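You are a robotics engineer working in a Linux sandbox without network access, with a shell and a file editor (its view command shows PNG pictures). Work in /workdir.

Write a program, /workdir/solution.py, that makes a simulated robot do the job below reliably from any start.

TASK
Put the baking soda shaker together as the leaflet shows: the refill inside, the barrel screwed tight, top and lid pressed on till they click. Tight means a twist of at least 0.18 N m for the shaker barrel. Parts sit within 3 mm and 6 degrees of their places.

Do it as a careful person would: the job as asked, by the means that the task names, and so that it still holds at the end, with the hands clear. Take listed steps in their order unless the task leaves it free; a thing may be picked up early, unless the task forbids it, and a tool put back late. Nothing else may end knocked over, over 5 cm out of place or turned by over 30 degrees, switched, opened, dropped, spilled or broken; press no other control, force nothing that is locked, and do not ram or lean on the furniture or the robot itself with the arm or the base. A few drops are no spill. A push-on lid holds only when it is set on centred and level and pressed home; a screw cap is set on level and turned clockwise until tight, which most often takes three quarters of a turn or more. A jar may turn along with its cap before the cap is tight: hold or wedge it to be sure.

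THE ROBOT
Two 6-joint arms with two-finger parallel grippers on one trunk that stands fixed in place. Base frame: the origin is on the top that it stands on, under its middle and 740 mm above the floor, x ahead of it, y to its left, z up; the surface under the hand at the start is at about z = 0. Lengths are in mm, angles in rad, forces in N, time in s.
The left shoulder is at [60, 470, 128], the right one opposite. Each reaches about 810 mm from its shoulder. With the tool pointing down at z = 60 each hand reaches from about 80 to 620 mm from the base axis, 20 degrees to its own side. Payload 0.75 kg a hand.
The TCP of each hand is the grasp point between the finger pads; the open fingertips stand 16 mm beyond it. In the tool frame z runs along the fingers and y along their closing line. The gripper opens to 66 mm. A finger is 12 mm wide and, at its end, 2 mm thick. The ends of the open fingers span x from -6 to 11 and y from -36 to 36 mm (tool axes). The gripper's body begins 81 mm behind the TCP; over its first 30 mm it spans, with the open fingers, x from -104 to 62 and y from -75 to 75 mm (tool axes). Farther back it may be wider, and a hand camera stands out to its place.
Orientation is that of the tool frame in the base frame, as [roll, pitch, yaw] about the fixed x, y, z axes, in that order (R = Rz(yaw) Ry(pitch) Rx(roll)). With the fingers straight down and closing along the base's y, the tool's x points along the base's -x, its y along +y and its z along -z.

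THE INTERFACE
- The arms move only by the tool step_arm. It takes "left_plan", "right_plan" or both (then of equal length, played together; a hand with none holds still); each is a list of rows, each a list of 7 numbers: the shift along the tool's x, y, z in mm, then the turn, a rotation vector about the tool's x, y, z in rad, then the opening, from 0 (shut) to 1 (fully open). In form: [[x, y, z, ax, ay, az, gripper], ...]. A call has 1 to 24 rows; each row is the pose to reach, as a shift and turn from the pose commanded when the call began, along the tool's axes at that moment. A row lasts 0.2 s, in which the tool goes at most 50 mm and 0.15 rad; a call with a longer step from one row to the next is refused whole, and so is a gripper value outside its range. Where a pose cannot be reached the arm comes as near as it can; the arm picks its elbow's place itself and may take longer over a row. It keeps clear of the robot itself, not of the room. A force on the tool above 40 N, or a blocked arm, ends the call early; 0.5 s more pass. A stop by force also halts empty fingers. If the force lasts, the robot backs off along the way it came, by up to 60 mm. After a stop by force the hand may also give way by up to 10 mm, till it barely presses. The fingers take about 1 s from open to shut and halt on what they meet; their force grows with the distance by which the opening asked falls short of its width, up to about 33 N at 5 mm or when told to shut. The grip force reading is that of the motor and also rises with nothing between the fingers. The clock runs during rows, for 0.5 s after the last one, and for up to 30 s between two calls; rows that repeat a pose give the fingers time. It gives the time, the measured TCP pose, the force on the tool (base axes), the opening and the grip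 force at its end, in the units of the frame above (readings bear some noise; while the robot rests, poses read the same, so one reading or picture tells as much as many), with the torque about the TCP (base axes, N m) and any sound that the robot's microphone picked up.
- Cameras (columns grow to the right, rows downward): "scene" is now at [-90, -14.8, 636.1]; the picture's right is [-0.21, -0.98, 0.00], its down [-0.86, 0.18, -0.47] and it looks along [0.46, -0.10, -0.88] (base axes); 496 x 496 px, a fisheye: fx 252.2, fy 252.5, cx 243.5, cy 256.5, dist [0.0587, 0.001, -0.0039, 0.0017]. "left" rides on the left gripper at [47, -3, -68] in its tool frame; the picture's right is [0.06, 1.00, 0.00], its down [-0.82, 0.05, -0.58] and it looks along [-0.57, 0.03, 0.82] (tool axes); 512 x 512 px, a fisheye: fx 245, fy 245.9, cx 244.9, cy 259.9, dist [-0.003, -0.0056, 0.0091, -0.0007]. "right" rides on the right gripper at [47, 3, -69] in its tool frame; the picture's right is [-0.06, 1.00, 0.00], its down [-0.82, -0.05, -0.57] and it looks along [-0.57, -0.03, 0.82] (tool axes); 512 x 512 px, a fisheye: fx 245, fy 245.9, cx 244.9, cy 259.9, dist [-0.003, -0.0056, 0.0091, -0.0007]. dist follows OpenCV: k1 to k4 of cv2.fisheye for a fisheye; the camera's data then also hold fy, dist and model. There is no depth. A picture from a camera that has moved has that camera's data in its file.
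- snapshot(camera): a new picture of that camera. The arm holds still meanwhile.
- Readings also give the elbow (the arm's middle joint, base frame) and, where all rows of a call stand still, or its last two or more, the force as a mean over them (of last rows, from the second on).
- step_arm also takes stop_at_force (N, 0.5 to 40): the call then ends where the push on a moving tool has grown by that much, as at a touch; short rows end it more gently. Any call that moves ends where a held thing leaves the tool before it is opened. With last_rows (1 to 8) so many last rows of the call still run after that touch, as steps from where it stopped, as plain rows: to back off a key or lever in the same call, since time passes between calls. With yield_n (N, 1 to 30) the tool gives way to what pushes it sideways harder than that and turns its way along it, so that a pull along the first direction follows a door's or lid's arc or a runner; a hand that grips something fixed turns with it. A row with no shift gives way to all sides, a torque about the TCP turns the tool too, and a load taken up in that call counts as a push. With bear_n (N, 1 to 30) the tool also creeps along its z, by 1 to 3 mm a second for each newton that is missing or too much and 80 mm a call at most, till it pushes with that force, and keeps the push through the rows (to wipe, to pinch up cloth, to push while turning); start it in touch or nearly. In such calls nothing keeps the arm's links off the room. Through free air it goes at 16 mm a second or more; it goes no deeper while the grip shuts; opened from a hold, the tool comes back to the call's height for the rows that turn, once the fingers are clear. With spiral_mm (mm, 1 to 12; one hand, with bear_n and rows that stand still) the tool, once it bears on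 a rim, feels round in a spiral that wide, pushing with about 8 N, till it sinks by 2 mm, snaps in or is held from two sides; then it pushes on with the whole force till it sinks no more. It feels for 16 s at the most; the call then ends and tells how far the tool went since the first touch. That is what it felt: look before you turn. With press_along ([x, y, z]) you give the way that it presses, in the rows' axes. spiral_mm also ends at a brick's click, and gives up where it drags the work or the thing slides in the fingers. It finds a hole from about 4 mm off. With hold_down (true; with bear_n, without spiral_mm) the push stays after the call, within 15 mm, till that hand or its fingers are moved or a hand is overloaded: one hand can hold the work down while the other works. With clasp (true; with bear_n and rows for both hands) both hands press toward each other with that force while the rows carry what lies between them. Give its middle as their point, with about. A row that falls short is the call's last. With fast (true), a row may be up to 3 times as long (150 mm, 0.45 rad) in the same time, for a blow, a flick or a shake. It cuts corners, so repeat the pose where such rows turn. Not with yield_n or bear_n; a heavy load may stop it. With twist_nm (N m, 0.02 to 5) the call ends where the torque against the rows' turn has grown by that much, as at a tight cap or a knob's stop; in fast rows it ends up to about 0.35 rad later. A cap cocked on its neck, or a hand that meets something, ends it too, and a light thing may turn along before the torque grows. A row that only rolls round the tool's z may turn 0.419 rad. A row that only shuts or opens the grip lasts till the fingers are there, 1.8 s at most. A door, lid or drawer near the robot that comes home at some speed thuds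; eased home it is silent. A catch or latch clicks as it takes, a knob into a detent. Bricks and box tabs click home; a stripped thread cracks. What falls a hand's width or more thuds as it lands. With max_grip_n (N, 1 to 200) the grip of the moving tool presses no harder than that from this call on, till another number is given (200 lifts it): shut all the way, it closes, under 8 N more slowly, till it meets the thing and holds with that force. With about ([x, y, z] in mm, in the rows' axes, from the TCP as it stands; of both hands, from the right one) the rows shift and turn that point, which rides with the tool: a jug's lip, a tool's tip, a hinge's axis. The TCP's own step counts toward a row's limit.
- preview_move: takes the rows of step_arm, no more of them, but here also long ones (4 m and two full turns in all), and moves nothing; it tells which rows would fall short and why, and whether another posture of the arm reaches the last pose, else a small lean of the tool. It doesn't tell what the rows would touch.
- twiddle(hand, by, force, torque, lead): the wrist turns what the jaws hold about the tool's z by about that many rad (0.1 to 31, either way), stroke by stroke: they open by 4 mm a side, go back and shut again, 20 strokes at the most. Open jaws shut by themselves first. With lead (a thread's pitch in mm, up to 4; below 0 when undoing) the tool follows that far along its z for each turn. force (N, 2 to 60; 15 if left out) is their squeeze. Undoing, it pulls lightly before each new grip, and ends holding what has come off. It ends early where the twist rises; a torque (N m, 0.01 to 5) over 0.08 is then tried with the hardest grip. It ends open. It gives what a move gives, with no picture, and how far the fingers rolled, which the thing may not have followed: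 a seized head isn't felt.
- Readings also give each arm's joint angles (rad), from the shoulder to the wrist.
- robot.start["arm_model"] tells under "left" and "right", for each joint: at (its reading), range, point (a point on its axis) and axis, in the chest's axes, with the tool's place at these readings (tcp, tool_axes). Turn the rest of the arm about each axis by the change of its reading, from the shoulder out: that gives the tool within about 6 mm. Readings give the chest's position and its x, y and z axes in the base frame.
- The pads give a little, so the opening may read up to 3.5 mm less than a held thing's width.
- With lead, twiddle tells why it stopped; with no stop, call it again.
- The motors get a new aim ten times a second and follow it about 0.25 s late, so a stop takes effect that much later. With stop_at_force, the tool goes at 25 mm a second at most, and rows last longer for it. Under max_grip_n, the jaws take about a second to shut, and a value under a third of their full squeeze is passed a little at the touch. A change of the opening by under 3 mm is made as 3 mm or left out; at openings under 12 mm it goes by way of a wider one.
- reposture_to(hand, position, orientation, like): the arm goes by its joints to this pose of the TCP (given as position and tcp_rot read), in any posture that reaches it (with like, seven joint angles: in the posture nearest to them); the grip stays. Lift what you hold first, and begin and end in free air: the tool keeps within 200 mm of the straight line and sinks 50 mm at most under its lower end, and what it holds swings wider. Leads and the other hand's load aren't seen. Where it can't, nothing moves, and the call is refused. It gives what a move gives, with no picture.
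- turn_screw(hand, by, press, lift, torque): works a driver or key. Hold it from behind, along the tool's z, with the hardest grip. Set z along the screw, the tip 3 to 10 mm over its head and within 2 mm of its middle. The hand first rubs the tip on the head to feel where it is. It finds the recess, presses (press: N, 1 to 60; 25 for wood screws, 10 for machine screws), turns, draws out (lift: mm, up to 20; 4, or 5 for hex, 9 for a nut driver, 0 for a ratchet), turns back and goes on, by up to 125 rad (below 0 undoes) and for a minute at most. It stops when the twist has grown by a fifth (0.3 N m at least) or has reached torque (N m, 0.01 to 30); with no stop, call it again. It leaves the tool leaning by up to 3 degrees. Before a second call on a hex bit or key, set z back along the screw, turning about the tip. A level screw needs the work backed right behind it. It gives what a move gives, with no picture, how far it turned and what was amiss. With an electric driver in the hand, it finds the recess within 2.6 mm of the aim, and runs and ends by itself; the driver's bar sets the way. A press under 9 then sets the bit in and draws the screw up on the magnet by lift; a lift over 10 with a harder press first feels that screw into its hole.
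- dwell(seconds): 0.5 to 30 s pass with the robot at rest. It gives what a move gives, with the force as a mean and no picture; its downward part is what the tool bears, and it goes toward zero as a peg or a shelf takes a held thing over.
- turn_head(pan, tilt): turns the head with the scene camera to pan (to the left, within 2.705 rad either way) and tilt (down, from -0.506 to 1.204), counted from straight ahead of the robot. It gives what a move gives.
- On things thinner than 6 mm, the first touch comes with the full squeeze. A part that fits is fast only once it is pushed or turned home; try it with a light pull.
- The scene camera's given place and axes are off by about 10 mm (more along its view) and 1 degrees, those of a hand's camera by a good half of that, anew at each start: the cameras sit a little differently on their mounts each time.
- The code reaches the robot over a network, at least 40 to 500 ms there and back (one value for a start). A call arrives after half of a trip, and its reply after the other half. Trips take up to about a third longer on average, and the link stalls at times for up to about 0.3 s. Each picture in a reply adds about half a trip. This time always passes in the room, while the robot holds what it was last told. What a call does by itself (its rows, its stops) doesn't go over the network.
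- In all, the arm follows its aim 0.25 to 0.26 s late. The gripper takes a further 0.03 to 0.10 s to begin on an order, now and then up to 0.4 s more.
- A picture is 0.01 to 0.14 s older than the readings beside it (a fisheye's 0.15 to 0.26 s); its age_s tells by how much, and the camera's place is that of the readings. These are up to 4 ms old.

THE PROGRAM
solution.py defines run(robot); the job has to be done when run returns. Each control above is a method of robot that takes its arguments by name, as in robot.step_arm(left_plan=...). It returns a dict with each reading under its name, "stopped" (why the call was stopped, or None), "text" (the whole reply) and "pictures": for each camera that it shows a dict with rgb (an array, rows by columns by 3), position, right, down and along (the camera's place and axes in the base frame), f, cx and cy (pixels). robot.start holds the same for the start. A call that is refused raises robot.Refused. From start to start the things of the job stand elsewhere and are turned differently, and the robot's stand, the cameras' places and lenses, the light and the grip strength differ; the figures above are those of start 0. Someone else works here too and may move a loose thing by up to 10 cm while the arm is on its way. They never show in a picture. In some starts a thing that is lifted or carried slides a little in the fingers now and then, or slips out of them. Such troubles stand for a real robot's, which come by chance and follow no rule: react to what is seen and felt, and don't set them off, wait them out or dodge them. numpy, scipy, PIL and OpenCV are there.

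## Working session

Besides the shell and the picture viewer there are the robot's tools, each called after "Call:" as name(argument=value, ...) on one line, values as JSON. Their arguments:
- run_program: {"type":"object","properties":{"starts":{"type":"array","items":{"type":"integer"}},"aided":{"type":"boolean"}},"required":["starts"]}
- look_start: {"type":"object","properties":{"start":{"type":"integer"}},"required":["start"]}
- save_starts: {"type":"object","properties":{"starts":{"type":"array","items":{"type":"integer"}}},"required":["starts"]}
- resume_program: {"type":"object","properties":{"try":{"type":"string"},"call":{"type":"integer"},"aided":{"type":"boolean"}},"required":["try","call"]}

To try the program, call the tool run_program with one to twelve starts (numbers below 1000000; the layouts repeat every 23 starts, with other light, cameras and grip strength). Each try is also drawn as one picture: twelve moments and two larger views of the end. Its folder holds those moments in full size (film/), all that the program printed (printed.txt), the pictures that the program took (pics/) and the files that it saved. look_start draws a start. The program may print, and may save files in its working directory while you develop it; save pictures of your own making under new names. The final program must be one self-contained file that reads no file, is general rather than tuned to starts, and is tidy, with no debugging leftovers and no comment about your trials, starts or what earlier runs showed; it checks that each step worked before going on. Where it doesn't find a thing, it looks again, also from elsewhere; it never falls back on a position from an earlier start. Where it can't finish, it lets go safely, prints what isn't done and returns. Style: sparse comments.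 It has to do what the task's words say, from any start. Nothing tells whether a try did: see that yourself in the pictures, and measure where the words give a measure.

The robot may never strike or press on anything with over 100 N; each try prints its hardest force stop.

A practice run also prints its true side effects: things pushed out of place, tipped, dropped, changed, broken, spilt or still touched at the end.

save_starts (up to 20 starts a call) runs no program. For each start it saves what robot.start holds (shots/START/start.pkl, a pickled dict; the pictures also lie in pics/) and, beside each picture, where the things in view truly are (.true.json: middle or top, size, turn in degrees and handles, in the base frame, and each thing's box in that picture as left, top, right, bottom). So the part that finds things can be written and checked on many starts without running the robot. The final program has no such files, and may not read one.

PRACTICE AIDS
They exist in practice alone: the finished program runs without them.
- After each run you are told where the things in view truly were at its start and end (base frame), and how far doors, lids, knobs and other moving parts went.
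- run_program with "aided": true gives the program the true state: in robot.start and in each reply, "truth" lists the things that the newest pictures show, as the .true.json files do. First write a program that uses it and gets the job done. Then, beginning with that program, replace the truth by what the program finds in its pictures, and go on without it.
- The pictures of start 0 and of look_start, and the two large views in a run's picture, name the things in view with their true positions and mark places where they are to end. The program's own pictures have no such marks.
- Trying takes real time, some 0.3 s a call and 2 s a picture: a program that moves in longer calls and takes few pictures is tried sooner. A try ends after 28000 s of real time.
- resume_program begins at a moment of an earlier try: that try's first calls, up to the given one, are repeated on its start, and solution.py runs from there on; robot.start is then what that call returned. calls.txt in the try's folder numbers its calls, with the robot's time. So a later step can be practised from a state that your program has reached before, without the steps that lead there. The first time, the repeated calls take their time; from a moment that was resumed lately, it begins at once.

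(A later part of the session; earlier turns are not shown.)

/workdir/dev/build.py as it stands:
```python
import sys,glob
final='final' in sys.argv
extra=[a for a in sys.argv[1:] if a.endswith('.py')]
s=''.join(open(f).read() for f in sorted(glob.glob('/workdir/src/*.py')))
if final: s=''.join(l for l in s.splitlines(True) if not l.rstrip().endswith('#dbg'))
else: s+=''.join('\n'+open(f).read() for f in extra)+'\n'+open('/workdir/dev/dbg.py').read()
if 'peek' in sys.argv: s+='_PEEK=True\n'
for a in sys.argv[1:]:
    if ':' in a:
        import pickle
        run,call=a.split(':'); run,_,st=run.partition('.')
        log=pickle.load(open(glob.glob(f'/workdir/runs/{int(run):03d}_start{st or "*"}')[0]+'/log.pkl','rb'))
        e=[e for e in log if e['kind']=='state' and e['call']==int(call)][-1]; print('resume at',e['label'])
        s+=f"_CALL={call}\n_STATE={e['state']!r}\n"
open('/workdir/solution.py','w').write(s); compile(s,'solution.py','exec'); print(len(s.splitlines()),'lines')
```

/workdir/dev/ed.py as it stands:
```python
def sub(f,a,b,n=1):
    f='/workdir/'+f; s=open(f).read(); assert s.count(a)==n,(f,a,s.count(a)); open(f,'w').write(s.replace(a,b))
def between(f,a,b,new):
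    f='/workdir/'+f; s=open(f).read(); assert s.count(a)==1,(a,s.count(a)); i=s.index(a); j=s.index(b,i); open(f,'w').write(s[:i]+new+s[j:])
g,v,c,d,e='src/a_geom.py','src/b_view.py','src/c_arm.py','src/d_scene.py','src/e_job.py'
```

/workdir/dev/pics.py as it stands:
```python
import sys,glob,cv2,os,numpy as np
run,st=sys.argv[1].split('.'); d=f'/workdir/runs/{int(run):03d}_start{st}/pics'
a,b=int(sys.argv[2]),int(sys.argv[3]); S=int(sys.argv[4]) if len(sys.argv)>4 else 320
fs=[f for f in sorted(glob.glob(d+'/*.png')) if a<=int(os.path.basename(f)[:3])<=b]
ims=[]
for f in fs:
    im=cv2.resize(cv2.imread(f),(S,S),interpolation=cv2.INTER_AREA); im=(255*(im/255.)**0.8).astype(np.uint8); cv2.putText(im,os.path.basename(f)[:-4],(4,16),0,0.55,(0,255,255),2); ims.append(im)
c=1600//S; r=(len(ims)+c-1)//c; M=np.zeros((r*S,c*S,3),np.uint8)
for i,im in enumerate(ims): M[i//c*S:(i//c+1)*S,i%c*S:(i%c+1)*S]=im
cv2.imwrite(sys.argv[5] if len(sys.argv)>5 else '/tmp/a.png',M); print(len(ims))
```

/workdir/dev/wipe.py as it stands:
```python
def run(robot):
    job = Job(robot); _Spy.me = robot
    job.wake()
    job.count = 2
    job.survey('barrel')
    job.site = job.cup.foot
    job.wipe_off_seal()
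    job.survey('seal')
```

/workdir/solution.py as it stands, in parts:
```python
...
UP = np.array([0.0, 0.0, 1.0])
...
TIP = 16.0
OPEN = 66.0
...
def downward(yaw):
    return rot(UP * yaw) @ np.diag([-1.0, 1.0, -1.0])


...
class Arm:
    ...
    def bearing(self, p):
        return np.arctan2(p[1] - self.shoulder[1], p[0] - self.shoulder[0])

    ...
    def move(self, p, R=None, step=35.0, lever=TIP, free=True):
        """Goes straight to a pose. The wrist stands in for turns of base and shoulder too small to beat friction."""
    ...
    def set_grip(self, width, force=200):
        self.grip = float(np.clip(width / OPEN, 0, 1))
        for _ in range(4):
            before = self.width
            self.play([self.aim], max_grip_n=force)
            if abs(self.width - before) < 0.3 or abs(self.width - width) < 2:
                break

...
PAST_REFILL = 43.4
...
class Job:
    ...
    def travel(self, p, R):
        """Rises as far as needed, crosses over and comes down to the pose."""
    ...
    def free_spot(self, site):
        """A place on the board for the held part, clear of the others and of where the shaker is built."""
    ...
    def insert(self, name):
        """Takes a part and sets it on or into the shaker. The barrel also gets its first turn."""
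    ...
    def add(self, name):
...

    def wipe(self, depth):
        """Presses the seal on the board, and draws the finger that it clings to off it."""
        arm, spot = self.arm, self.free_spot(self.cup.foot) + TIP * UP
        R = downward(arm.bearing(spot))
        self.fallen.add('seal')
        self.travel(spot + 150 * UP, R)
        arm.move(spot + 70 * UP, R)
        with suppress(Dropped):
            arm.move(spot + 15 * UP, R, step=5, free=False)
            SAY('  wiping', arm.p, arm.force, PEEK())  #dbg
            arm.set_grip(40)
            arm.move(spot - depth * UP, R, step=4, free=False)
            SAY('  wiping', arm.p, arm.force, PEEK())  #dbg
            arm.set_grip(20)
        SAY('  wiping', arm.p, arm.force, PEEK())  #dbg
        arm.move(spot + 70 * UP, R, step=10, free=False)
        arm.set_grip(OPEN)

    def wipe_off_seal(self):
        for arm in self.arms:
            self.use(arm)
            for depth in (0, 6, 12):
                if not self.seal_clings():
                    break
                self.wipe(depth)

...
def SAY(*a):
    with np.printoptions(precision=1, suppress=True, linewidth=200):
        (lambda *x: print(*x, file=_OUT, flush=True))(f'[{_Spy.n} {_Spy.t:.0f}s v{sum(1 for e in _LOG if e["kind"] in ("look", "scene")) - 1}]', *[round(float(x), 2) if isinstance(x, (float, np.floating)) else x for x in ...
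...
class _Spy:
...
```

View /tmp/a.png

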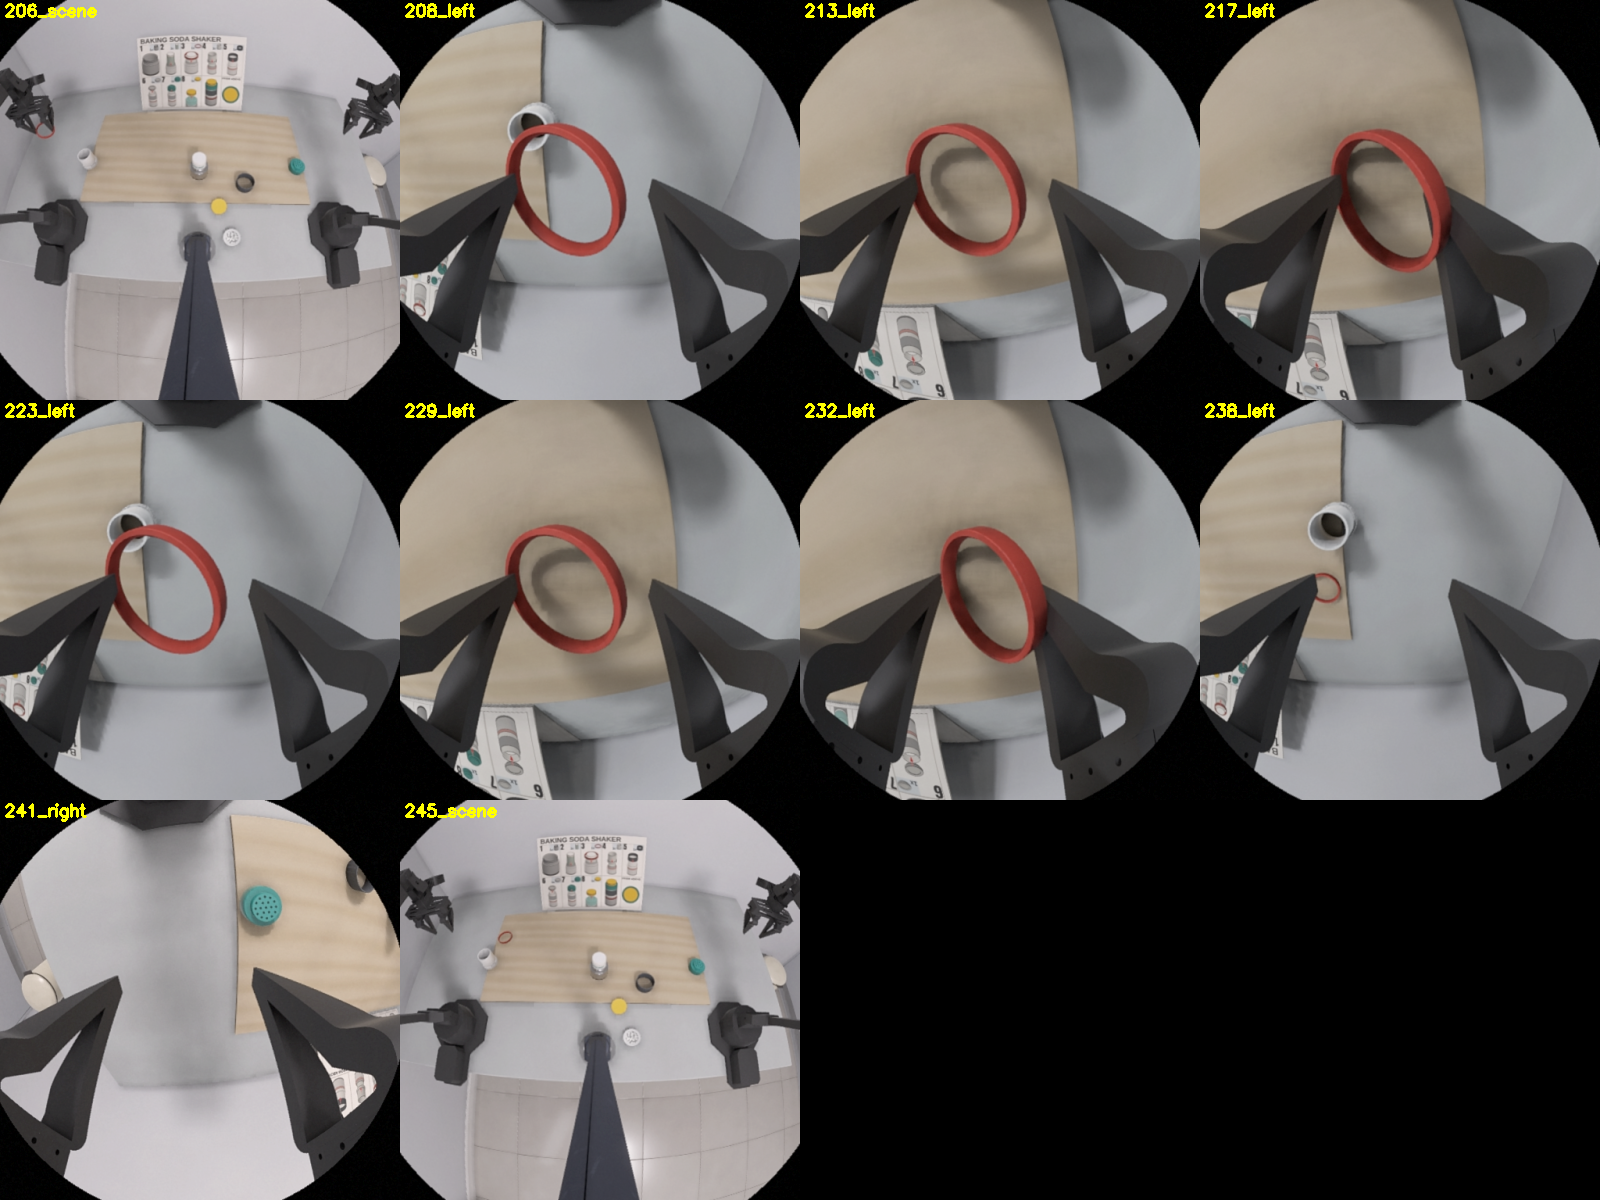

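```bash
cd /workdir && cat > /tmp/e3.py <<'EOF'
import sys; sys.path.insert(0,'/workdir/dev')
from ed import *
between(e,"    def wipe(self, depth):","    def wipe_off_seal(self):",'''    def wipe(self, depth):
        """Brings the seal down on the board, and closes the fingers there to draw them off it."""
        arm, spot = self.arm, self.free_spot(self.cup.foot) + TIP * UP
        R = downward(arm.bearing(spot))
        self.fallen.add('seal')
        self.travel(spot + 150 * UP, R)
        arm.move(spot + 70 * UP, R)
        with suppress(Dropped):
            arm.move(spot - depth * UP, R, step=5, free=False)
            SAY('  wiping', arm.p, arm.force, PEEK())  #dbg
            arm.set_grip(20)
        SAY('  wiping', arm.p, arm.force, arm.width, PEEK())  #dbg
        arm.set_grip(PAST_REFILL)
        SAY('  wiping', arm.p, arm.force, arm.width, PEEK())  #dbg
        arm.move(spot + 70 * UP, R, step=10, free=False)
        arm.set_grip(OPEN)

''')
sub(e,"for depth in (0, 6, 12):","for depth in (0, 5, 10):")
EOF
python3 /tmp/e3.py
python3 dev/build.py dev/wipe.py && cat >> solution.py <<'EOF'
def PEEK():
    _Spy.me.snapshot(camera='left')
    return ''
EOF
```

```text
1881 lines
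```

Call:
resume_program(try="056_start1144", call=169, aided=true)

```text
start 1144: the program ran to its end; ended at 242 s after 30 calls; force stops 0; side effects: none; picture: runs/059_start1144/film.png
truly, at the start (base frame, mm): shaker cup middle [297.0, 128.0, 38.0], turned -170.0 degrees; baking soda refill middle [201.0, 96.0, 50.0], turned 71.0 degrees; shaker seal middle [207.0, 324.0, 13.0], turned 52.0 degrees; grip band middle [218.0, -153.0, 23.0], turned -114.0 degrees; lump sieve middle [40.0, -102.0, 8.0], turned -148.0 degrees; shaker barrel middle [311.0, 405.0, 38.0], turned 20.0 degrees; sprinkler top middle [293.0, -356.0, 25.0], turned 36.0 degrees; shaker lid middle [139.0, -66.0, 12.0], turned -157.0 degrees; shaker board middle [358.0, 10.0, 5.0], turned -90.0 degrees; shaker leaflet middle [677.0, 30.0, 133.0], turned -90.0 degrees
truly, at the end (base frame, mm): shaker cup middle [262.0, -3.0, 38.0], turned -178.0 degrees; baking soda refill middle [262.0, -3.0, 55.0], turned -178.0 degrees; shaker seal middle [425.0, 351.0, 13.0], turned 77.0 degrees; grip band middle [218.0, -153.0, 23.0], turned -114.0 degrees; lump sieve middle [40.0, -102.0, 8.0], turned -148.0 degrees; shaker barrel middle [311.0, 405.0, 38.0], turned 20.0 degrees; sprinkler top middle [293.0, -356.0, 25.0], turned 36.0 degrees; shaker lid middle [139.0, -66.0, 12.0], turned -157.0 degrees
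real 36 cpu 4
```

```bash
cd /workdir && cat runs/059_start1144/say.txt; python3 dev/pics.py 59.1144 205 400 400
```

```text
[7 218s v0] survey cup[261.  -2.  38.]t0 T(262,-3,38 t0 y-178) barrel[313. 409.  38.]t0 T(311,405,38 t0 y20) band[ 219. -152.   23.]t0 T(218,-153,23 t0 y-114) sieve[  41. -102.    8.]t0 T(40,-102,8 t0 y-148) top[ 292. -357.   24.]t0 T(293,-356,25 t0 y36) lid[140. -66.  12.]t14 T(139,-66,12 t14 y-157)
[9 221s v1]   reds left [np.int64(986), np.int64(1228)]
[9 221s v1] travel left [425. 355. 175.] room 95.74 z 231.2 5
[14 228s v1]   wiping [425.8 354.   32.4] [-4.5  2.3 22.3] 
[16 230s v1]   wiping [425.3 351.9  25.6] [ 1.  -1.5 11.5] 20.2 
[18 232s v1]   wiping [426.4 355.   26.1] [ 3.8 -0.3  0. ] 43.0 
[20 235s v1] travel left [300. 470. 230.] room 67.82 z 95.7 6
[24 238s v2]   reds left [np.int64(0), np.int64(31)]
[27 240s v3]   reds right [np.int64(0), np.int64(0)]
[30 242s v4] survey cup[261.  -2.  38.]t0 T(262,-3,38 t0 y-178) seal[424. 353.  13.]t0 T(425,351,13 t0 y77) barrel[313. 409.  38.]t0 T(311,405,38 t0 y20) band[ 219. -152.   23.]t0 T(218,-153,23 t0 y-114) sieve[  41. -102.    8.]t0 T(40,-102,8 t0 y-148) top[ 292. -357.   24.]t0 T(293,-356,25 t0 y36) lid[140. -66.  12.]t14 T(139,-66,12 t14 y-157)
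8
```

View /tmp/a.png

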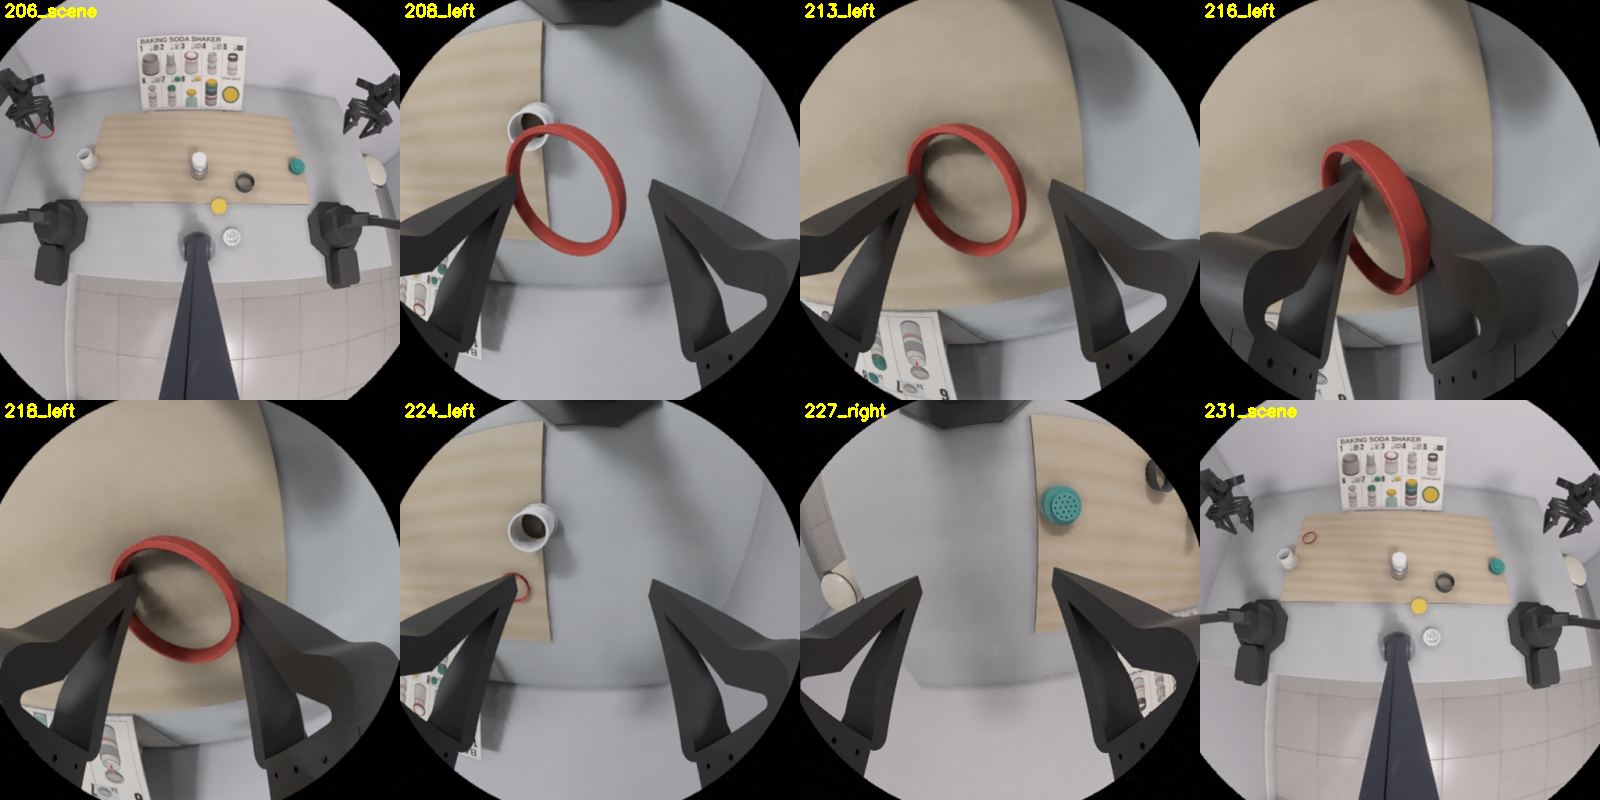

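```bash
cd /workdir && ls -d runs/*start83 runs/041* && grep -n "FAILED\|reposture\|stays\|CHECK" runs/039_start83/say.txt | head -20; grep -n reposture runs/039_start83/calls.txt | head -12; tail -5 runs/041_start83/say.txt; tail -3 runs/041_start83/calls.txt
```

```text
runs/039_start83
runs/041_start83
runs/041_start83
runs/042_start83
1:[4 4s v-1] CHECK cup
67:[112 147s v34] CHECK refill
71:[116 154s v35] FAILED refill Failed('the refill is not where it was')
85:[142 183s v43] CHECK holding refill
100:[159 208s v47] CHECK seal
110:[173 223s v52] CHECK holding seal
113:[177 230s v53] FAILED seal Dropped('the seal is no longer in the fingers')
121:[191 253s v57] FAILED seal Failed('the seal is not where it was')
131:[211 285s v62] FAILED seal Failed('the seal or the cup is nowhere to be seen')
141:[231 318s v67] FAILED seal Failed('the seal or the cup is nowhere to be seen')
151:[251 351s v72] FAILED seal Failed('the seal or the cup is nowhere to be seen')
161:[271 384s v77] FAILED seal Failed('the seal or the cup is nowhere to be seen')
171:[291 418s v82] FAILED seal Failed('the seal or the cup is nowhere to be seen')
1:1 2.4 s reposture_to
3:3 4.3 s reposture_to
5:5 5.4 s reposture_to
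33:33 43.5 s reposture_to
67:67 81.4 s reposture_to
92:92 120.0 s reposture_to
120:120 159.3 s reposture_to
182:182 239.4 s reposture_to
196:196 259.7 s reposture_to
208:208 281.2 s reposture_to
215:215 292.3 s reposture_to
222:222 304.1 s reposture_to
[195 245s v4] open 40 [337.9 115.5  61.4] 40.1 [-1.3  1.7 -2.7] T(337,125,39 t12 y9)
[198 247s v5] down 6 [333.8 115.3  33.1] 40.1 [-0.1 -1.8  7.6] T(333,125,17 t9 y10)
[201 249s v6] down 1 [333.4 114.1  31.7] 39.1 [-0.9  1.3 16.6] T(332,123,22 t18 y8)
[204 251s v7] closed 20 [328.8 110.9  31.5] 20.6 [-4.1  1.8 13.6] T(334,125,13 t1 y10)
[207 252s v8] up [335.4 116.7  59. ] 20.4 [-0.1 -1.2 -5.8] T(334,126,13 t0 y10)
205 252.3 s step_arm
206 252.4 s snapshot
207 252.6 s snapshot
```

```bash
cd /workdir && python3 - <<'EOF'
import sys; sys.path.insert(0,'/workdir/dev')
from ed import *
sub(e,"for depth in (0, 5, 10):","for depth in (0, 3, 6):")
EOF
python3 dev/build.py dev/wipe.py && cat >> solution.py <<'EOF'
def PEEK():
    _Spy.me.snapshot(camera='left')
    return ''
EOF
```

```text
1881 lines
```

Call:
resume_program(try="039_start83", call=196, aided=true)

```text
start 83: the program ran to its end; ended at 290 s after 30 calls; force stops 0; side effects: none; picture: runs/060_start83/film.png
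truly, at the start (base frame, mm): shaker cup middle [140.0, -233.0, 34.0], turned 19.0 degrees; baking soda refill middle [303.0, 105.0, 50.0], turned 51.0 degrees; shaker seal middle [306.0, 300.0, 13.0], turned 27.0 degrees; grip band middle [275.0, -363.0, 23.0], turned -64.0 degrees; lump sieve middle [190.0, 50.0, 17.0], turned 137.0 degrees; shaker barrel middle [150.0, 143.0, 35.0], turned -4.0 degrees; sprinkler top middle [249.0, -243.0, 25.0], turned -105.0 degrees; shaker lid middle [252.0, -104.0, 15.0], turned -154.0 degrees; shaker board middle [370.0, 30.0, 5.0], turned -90.0 degrees; shaker leaflet middle [680.0, 47.0, 133.0], turned -90.0 degrees
truly, at the end (base frame, mm): shaker cup middle [210.0, 10.0, 38.0], turned 89.0 degrees; baking soda refill middle [210.0, 10.0, 55.0], turned 139.0 degrees; shaker seal middle [287.0, 363.0, 13.0], turned 25.0 degrees; grip band middle [275.0, -363.0, 23.0], turned -64.0 degrees; lump sieve middle [244.0, 202.0, 17.0], turned -173.0 degrees; shaker barrel middle [150.0, 143.0, 35.0], turned -4.0 degrees; sprinkler top middle [249.0, -243.0, 25.0], turned -105.0 degrees; shaker lid middle [252.0, -104.0, 15.0], turned -154.0 degrees
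real 38 cpu 4
```

```bash
cd /workdir && cat runs/060_start83/say.txt; ls runs/060_start83/pics/*.png | tail -12; python3 dev/pics.py 60.83 200 900 400
```

```text
[7 264s v0] survey cup[210.  11.  38.]t0 T(210,10,38 t0 y89) barrel[148. 144.  35.]t13 T(150,143,35 t14 y-4) band[ 276. -361.   23.]t0 T(275,-363,23 t0 y-64) sieve[246. 202.  16.]t0 T(244,202,17 t0 y-173) top[ 250. -243.   24.]t0 T(249,-243,25 t0 y-105) lid[ 252. -104.   15.]t0 T(252,-104,15 t0 y-154)
[9 267s v1]   reds left [np.int64(622), np.int64(779)]
[9 267s v1] travel left [290. 370. 175.] room 91.77 z 231.6 5
[14 275s v1]   wiping [289.1 362.2  28.2] [-2.2 -3.4 11.9] 
[16 276s v1]   wiping [289.9 367.7  25.6] [-1.1  0.   5.7] 20.4 
[18 278s v1]   wiping [290.2 367.3  26. ] [-0.7 -1.1  0.6] 43.4 
[20 282s v1] travel left [300. 470. 230.] room 71.62 z 96.7 5
[24 286s v2]   reds left [np.int64(0), np.int64(87)]
[27 288s v3]   reds right [np.int64(0), np.int64(0)]
[30 290s v4] survey cup[210.  11.  38.]t0 T(210,10,38 t0 y89) seal[287. 363.  13.]t0 T(287,363,13 t0 y25) barrel[149. 144.  35.]t13 T(150,143,35 t14 y-4) band[ 276. -362.   23.]t0 T(275,-363,23 t0 y-64) sieve[243. 202.  16.]t0 T(244,202,17 t0 y-173) top[ 250. -243.   24.]t0 T(249,-243,25 t0 y-105) lid[ 252. -105.   15.]t0 T(252,-104,15 t0 y-154)
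runs/060_start83/pics/230_left.png
runs/060_start83/pics/232_right.png
runs/060_start83/pics/235_scene.png
runs/060_start83/pics/237_left.png
runs/060_start83/pics/242_left.png
runs/060_start83/pics/244_left.png
runs/060_start83/pics/247_left.png
runs/060_start83/pics/253_left.png
runs/060_start83/pics/256_right.png
runs/060_start83/pics/259_scene.png
10
```

View /tmp/a.png

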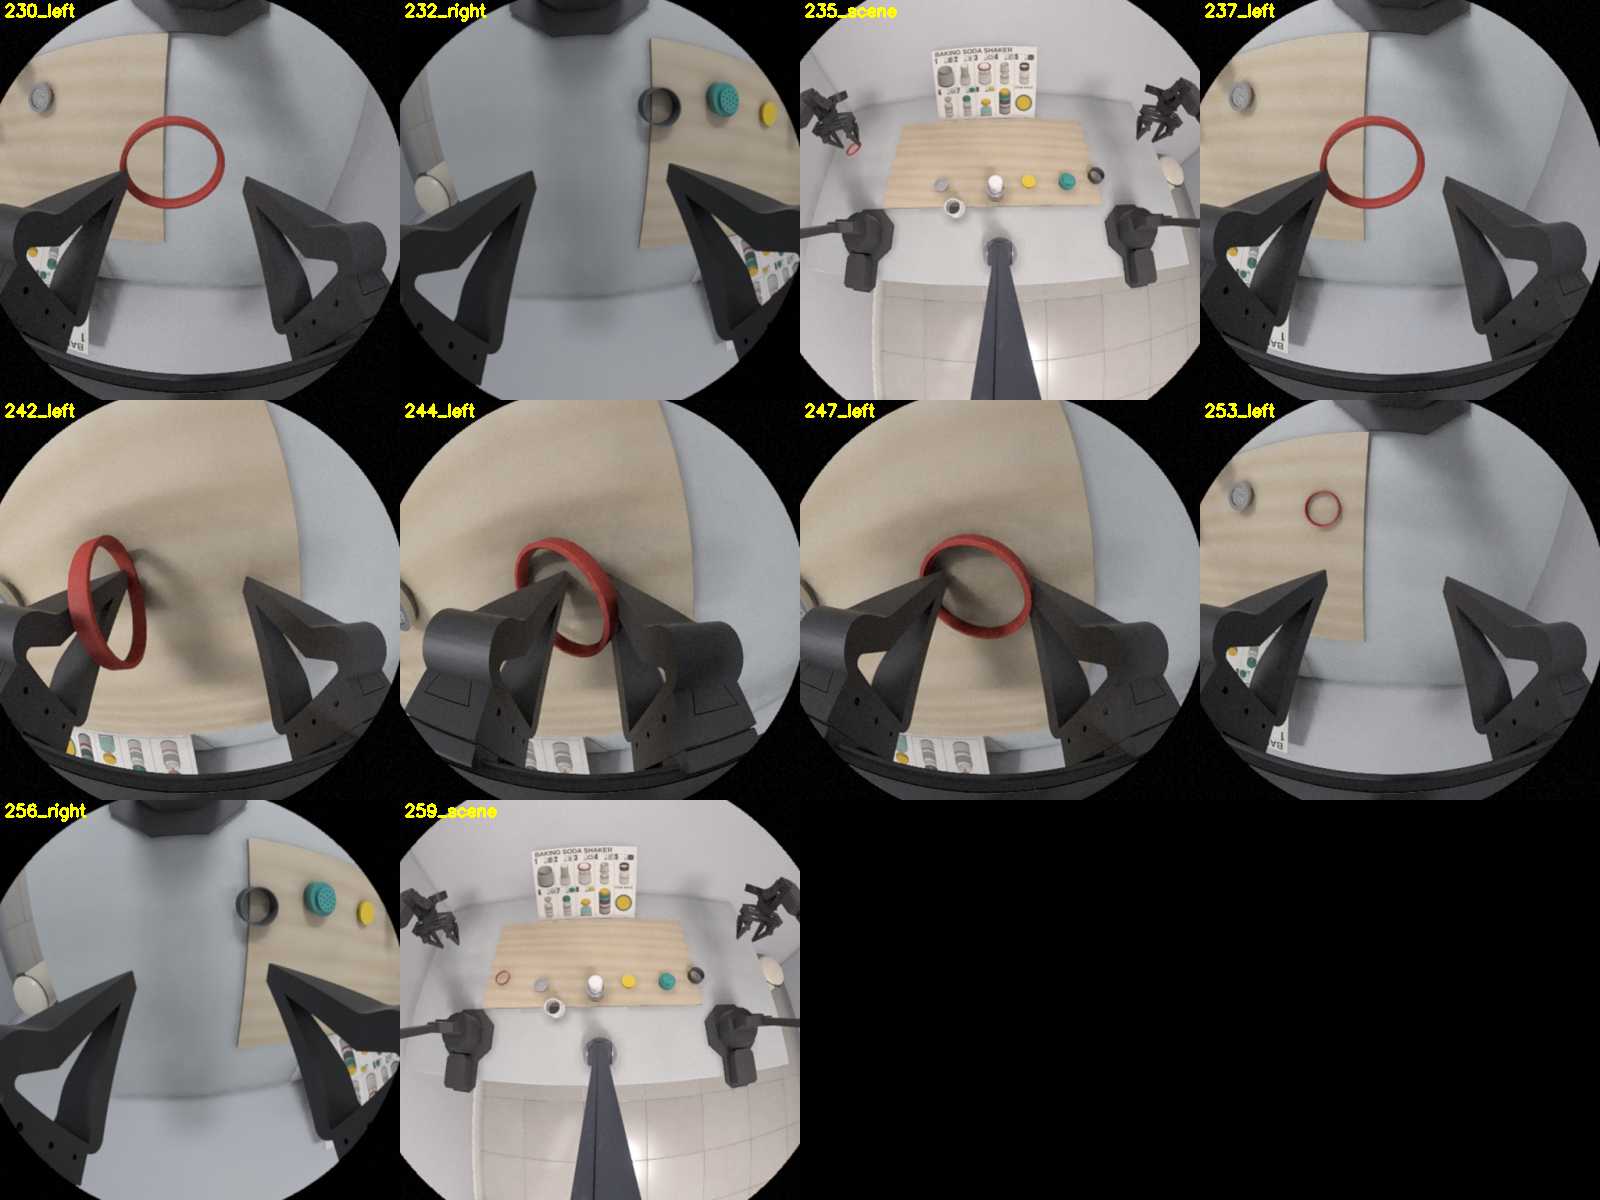

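```bash
cd /workdir && cat > solution.py <<'EOF'
def run(robot):
    def tell(tag, r):
        t = {t['name']: t for t in robot.snapshot(camera='scene')['truth']}
        robot.snapshot(camera='left')
        print(tag, r['left_position'], r['left_width'], r['left_ft_force'], [(t[n]['centre'], t[n]['tilt']) for n in ('shaker cup', 'shaker seal') if n in t])
    r = robot.start
    tell('start', r)
    g = 53.9 / 66
    r = robot.step_arm(left_plan=[[0, 0, -7.5 * k, 0, 0, 0, g] for k in range(1, 5)])
    tell('relieved', r)
    r = robot.step_arm(left_plan=[[0, 0, 0, 0, 0, 0, 1]])
    tell('open', r)
    r = robot.step_arm(left_plan=[[0, 0, -10 * k, 0, 0, 0, 1] for k in range(1, 6)])
    tell('up', r)
EOF
```

```text
(no output)
```

Call:
resume_program(try="056_start1144", call=151, aided=true)

```text
start 1144: the program ran to its end; ended at 196 s after 11 calls; force stops 0; side effects: none; picture: runs/061_start1144/film.png
truly, at the start (base frame, mm): shaker cup middle [297.0, 128.0, 38.0], turned -170.0 degrees; baking soda refill middle [201.0, 96.0, 50.0], turned 71.0 degrees; shaker seal middle [207.0, 324.0, 13.0], turned 52.0 degrees; grip band middle [218.0, -153.0, 23.0], turned -114.0 degrees; lump sieve middle [40.0, -102.0, 8.0], turned -148.0 degrees; shaker barrel middle [311.0, 405.0, 38.0], turned 20.0 degrees; sprinkler top middle [293.0, -356.0, 25.0], turned 36.0 degrees; shaker lid middle [139.0, -66.0, 12.0], turned -157.0 degrees; shaker board middle [358.0, 10.0, 5.0], turned -90.0 degrees; shaker leaflet middle [677.0, 30.0, 133.0], turned -90.0 degrees
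truly, at the end (base frame, mm): shaker cup middle [263.0, -2.0, 38.0], turned 179.0 degrees; baking soda refill middle [264.0, -2.0, 55.0], turned -180.0 degrees; shaker seal middle [263.0, -3.0, 66.0], turned 133.0 degrees; grip band middle [218.0, -153.0, 23.0], turned -114.0 degrees; lump sieve middle [40.0, -102.0, 8.0], turned -148.0 degrees; shaker barrel middle [311.0, 405.0, 38.0], turned 20.0 degrees; sprinkler top middle [293.0, -356.0, 25.0], turned 36.0 degrees; shaker lid middle [139.0, -66.0, 12.0], turned -157.0 degrees; shaker board middle [358.0, 10.0, 5.0], turned -90.0 degrees; shaker leaflet middle [677.0, 30.0, 133.0], turned -90.0 degrees
start [263.0, 1.2, 85.6] 53.3 [-1.1, 0.2, 18.0] [([263.0, -3.0, 38.0], 1), ([264.0, -4.0, 66.0], 6)]
relieved [260.7, 7.1, 94.4] 53.6 [-6.0, 12.4, -2.3] [([263.0, -2.0, 38.0], 0), ([263.0, -3.0, 66.0], 6)]
open [260.6, 7.3, 94.9] 65.5 [-1.6, 3.7, -1.1] [([263.0, -2.0, 38.0], 0), ([263.0, -3.0, 66.0], 6)]
up [263.6, 4.7, 143.8] 65.5 [-6.6, 13.5, -4.8] [([263.0, -2.0, 38.0], 0), ([263.0, -3.0, 66.0], 6)]
```

Call:
resume_program(try="056_start1144", call=153, aided=true)

```text
start 1144: the program ran to its end; ended at 200 s after 11 calls; force stops 0; side effects: sh seal is still touched; picture: runs/062_start1144/film.png
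truly, at the start (base frame, mm): shaker cup middle [297.0, 128.0, 38.0], turned -170.0 degrees; baking soda refill middle [201.0, 96.0, 50.0], turned 71.0 degrees; shaker seal middle [207.0, 324.0, 13.0], turned 52.0 degrees; grip band middle [218.0, -153.0, 23.0], turned -114.0 degrees; lump sieve middle [40.0, -102.0, 8.0], turned -148.0 degrees; shaker barrel middle [311.0, 405.0, 38.0], turned 20.0 degrees; sprinkler top middle [293.0, -356.0, 25.0], turned 36.0 degrees; shaker lid middle [139.0, -66.0, 12.0], turned -157.0 degrees; shaker board middle [358.0, 10.0, 5.0], turned -90.0 degrees; shaker leaflet middle [677.0, 30.0, 133.0], turned -90.0 degrees
truly, at the end (base frame, mm): shaker cup middle [259.0, 5.0, 38.0], turned -178.0 degrees; baking soda refill middle [259.0, 5.0, 55.0], turned -178.0 degrees; shaker seal middle [266.0, -8.0, 127.0], turned 140.0 degrees; grip band middle [218.0, -153.0, 23.0], turned -114.0 degrees; lump sieve middle [40.0, -102.0, 8.0], turned -148.0 degrees; shaker barrel middle [311.0, 405.0, 38.0], turned 20.0 degrees; sprinkler top middle [293.0, -356.0, 25.0], turned 36.0 degrees; shaker lid middle [139.0, -66.0, 12.0], turned -157.0 degrees; shaker board middle [358.0, 10.0, 5.0], turned -90.0 degrees; shaker leaflet middle [677.0, 30.0, 133.0], turned -90.0 degrees
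start [263.6, 2.4, 74.7] 53.5 [3.0, -8.6, 16.3] [([262.0, -3.0, 38.0], 1), ([263.0, -4.0, 63.0], 20)]
relieved [260.4, 9.4, 85.3] 53.6 [-5.6, 11.2, -3.1] [([259.0, 5.0, 38.0], 1), ([260.0, 3.0, 74.0], 26)]
open [260.4, 9.9, 85.7] 65.5 [-0.9, 2.5, -1.6] [([260.0, 3.0, 40.0], 4), ([263.0, -2.0, 75.0], 28)]
up [262.8, 5.0, 137.5] 65.7 [-7.5, 14.7, -4.6] [([259.0, 5.0, 38.0], 0), ([266.0, -8.0, 127.0], 29)]
```

```bash
cd /workdir && python3 - <<'EOF'
import cv2,glob,numpy as np
fs=sorted(glob.glob('runs/056_start1144/pics/*_left.png'))
fs=[f for f in fs if 157<=int(f.split('/')[-1][:3])<=170]+sorted(glob.glob('runs/061_start1144/pics/*_left.png'))[-4:]+sorted(glob.glob('runs/062_start1144/pics/*_left.png'))[-4:-1]
ims=[]
for f in fs:
    im=cv2.imread(f)[120:340,130:350]; im=cv2.resize(im,(440,440),interpolation=cv2.INTER_CUBIC); im=(255*(im/255.)**0.7).astype(np.uint8); cv2.putText(im,f.split('/')[1][:3]+' '+f.split('/')[-1][:3],(4,16),0,0.55,(0,255,255),2); ims.append(im)
while len(ims)%4: ims.append(ims[0]*0)
cv2.imwrite('/tmp/a.png',np.vstack([np.hstack(ims[i:i+4]) for i in range(0,len(ims),4)]))
EOF
for r in 043 052 053; do for d in runs/${r}_*; do echo "$d: $(awk '/CHECK seal/{f=1} /CHECK barrel/{f=0} f && /  press /{for(i=1;i<=NF;i++){if($i=="press")p=$(i+1); if($i=="level")l=$(i+1); if($i ~ /^t[0-9]+\)$/ && !t){t=$i}}; printf "%s:%.0f%s ",p,l,t; t=""} f&&/INSPECT/{printf "| "}' $d/say.txt)"; done; done
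```

```text
runs/043_start100: 10:53 14:53 18:52 22:46 26:40 | 
runs/043_start101: 10:49 14:45 18:41 | 
runs/043_start102: 10:53 14:52 18:46 22:41 | 
runs/043_start103: 10:54 14:54 18:50 22:44 26:42 29:41 | 
runs/043_start92: 10:53 14:53 18:51 22:49 26:44 29:40 | 
runs/043_start93: 10:54 14:53 18:51 22:46 26:41 | 
runs/043_start94: 10:55 14:54 18:52 22:48 26:42 29:41 | 
runs/043_start95: 10:52 14:47 18:43 22:42 26:42 29:42 32:41 | 10:44 14:42 18:40 | 
runs/043_start96: 10:54 14:53 18:49 22:42 26:41 | 
runs/043_start97: 10:51 14:51 18:51 22:51 26:51 29:51 32:51 35:51 | 10:55 14:54 18:50 22:43 26:42 29:42 32:42 35:42 | 
runs/043_start98: 10:54 14:54 18:53 22:50 26:43 29:41 | 
runs/043_start99: 10:53 14:52 18:45 22:41 | 
runs/052_start104: 10:53t1) 14:53t1) 18:50t1) 22:45t1) 26:41t1) | 
runs/052_start105: 10:53t0) 14:51t0) 18:47t0) 22:41t0) | 
runs/052_start106: 10:53t0) 14:53t0) 18:51t0) 22:46t1) 26:41t0) | 
runs/052_start107: 10:52t1) 14:50t1) 18:46t1) 22:41t0) | 
runs/052_start108: 10:55t0) 14:54t1) 18:50t1) 22:47t1) 26:42t1) 29:41t0) | 
runs/052_start109: 10:53t4) 14:51t1) 18:49t1) 22:43t1) 26:40t0) | 
runs/052_start110: 10:53t1) 14:53t0) 18:49t0) 22:44t0) 26:41t0) | 
runs/052_start111: 10:55t4) 14:53t1) 18:52t1) 22:48t1) 26:41t1) | 
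runs/052_start112: 10:54t0) 14:52t0) 18:49t0) 22:43t0) 26:41t0) | 
runs/052_start113: 10:53t1) 14:50t4) 18:44t11) 22:44t12) 26:44t12) 29:44t12) 32:44t12) 35:44t12) | 10:51t9) 14:51t10) 18:51t11) 22:51t11) 26:51t10) 29:50t10) 32:50t10) 35:50t10) | 10:50t5) 14:46t1) 18:43t1) 22:41t0) | 
runs/052_start114: 10:54t1) 14:53t1) 18:50t1) 22:44t1) 26:41t0) | 
runs/052_start115: 10:55t8) 14:52t6) 18:51t5) | 10:48t5) 14:47t4) 18:44t0) 22:40t0) | 
runs/053_start113: 10:55t0) 14:54t0) 18:51t0) 22:47t1) 26:42t1) 29:42t0) 32:42t0) 35:42t0) | 
runs/053_start69: 10:53t0) 14:49t0) 18:43t0) 22:41t0) | 
runs/053_start70: 10:55t2) 14:55t1) 18:54t0) 22:51t0) 26:45t0) 29:43t0) 32:43t0) 35:43t0) | 
runs/053_start71: 10:55t1) 14:53t0) 18:50t0) 22:46t0) 26:41t1) | 
runs/053_start72: 10:53t0) 14:53t1) 18:49t1) 22:42t1) 26:41t1) | 
runs/053_start73: 10:53t0) 14:52t1) 18:49t0) 22:44t1) 26:41t0) | 
runs/053_start74: 10:54t0) 14:53t0) 18:47t0) 22:42t0) 26:42t0) 29:42t0) 32:42t0) 35:42t0) | 
runs/053_start75: 10:53t0) 14:52t0) 18:46t0) 22:41t0) | 
runs/053_start76: 10:53t2) 14:52t1) 18:49t0) 22:43t0) 26:41t0) | 
runs/053_start77: 10:54t3) 14:53t2) 18:51t1) 22:46t2) 26:41t1) | 
runs/053_start78: 10:51t8) 14:49t3) 18:45t0) 22:41t0) | 
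runs/053_start79: 10:53t0) 14:51t0) 18:48t0) 22:44t1) 26:40t0) | 
```

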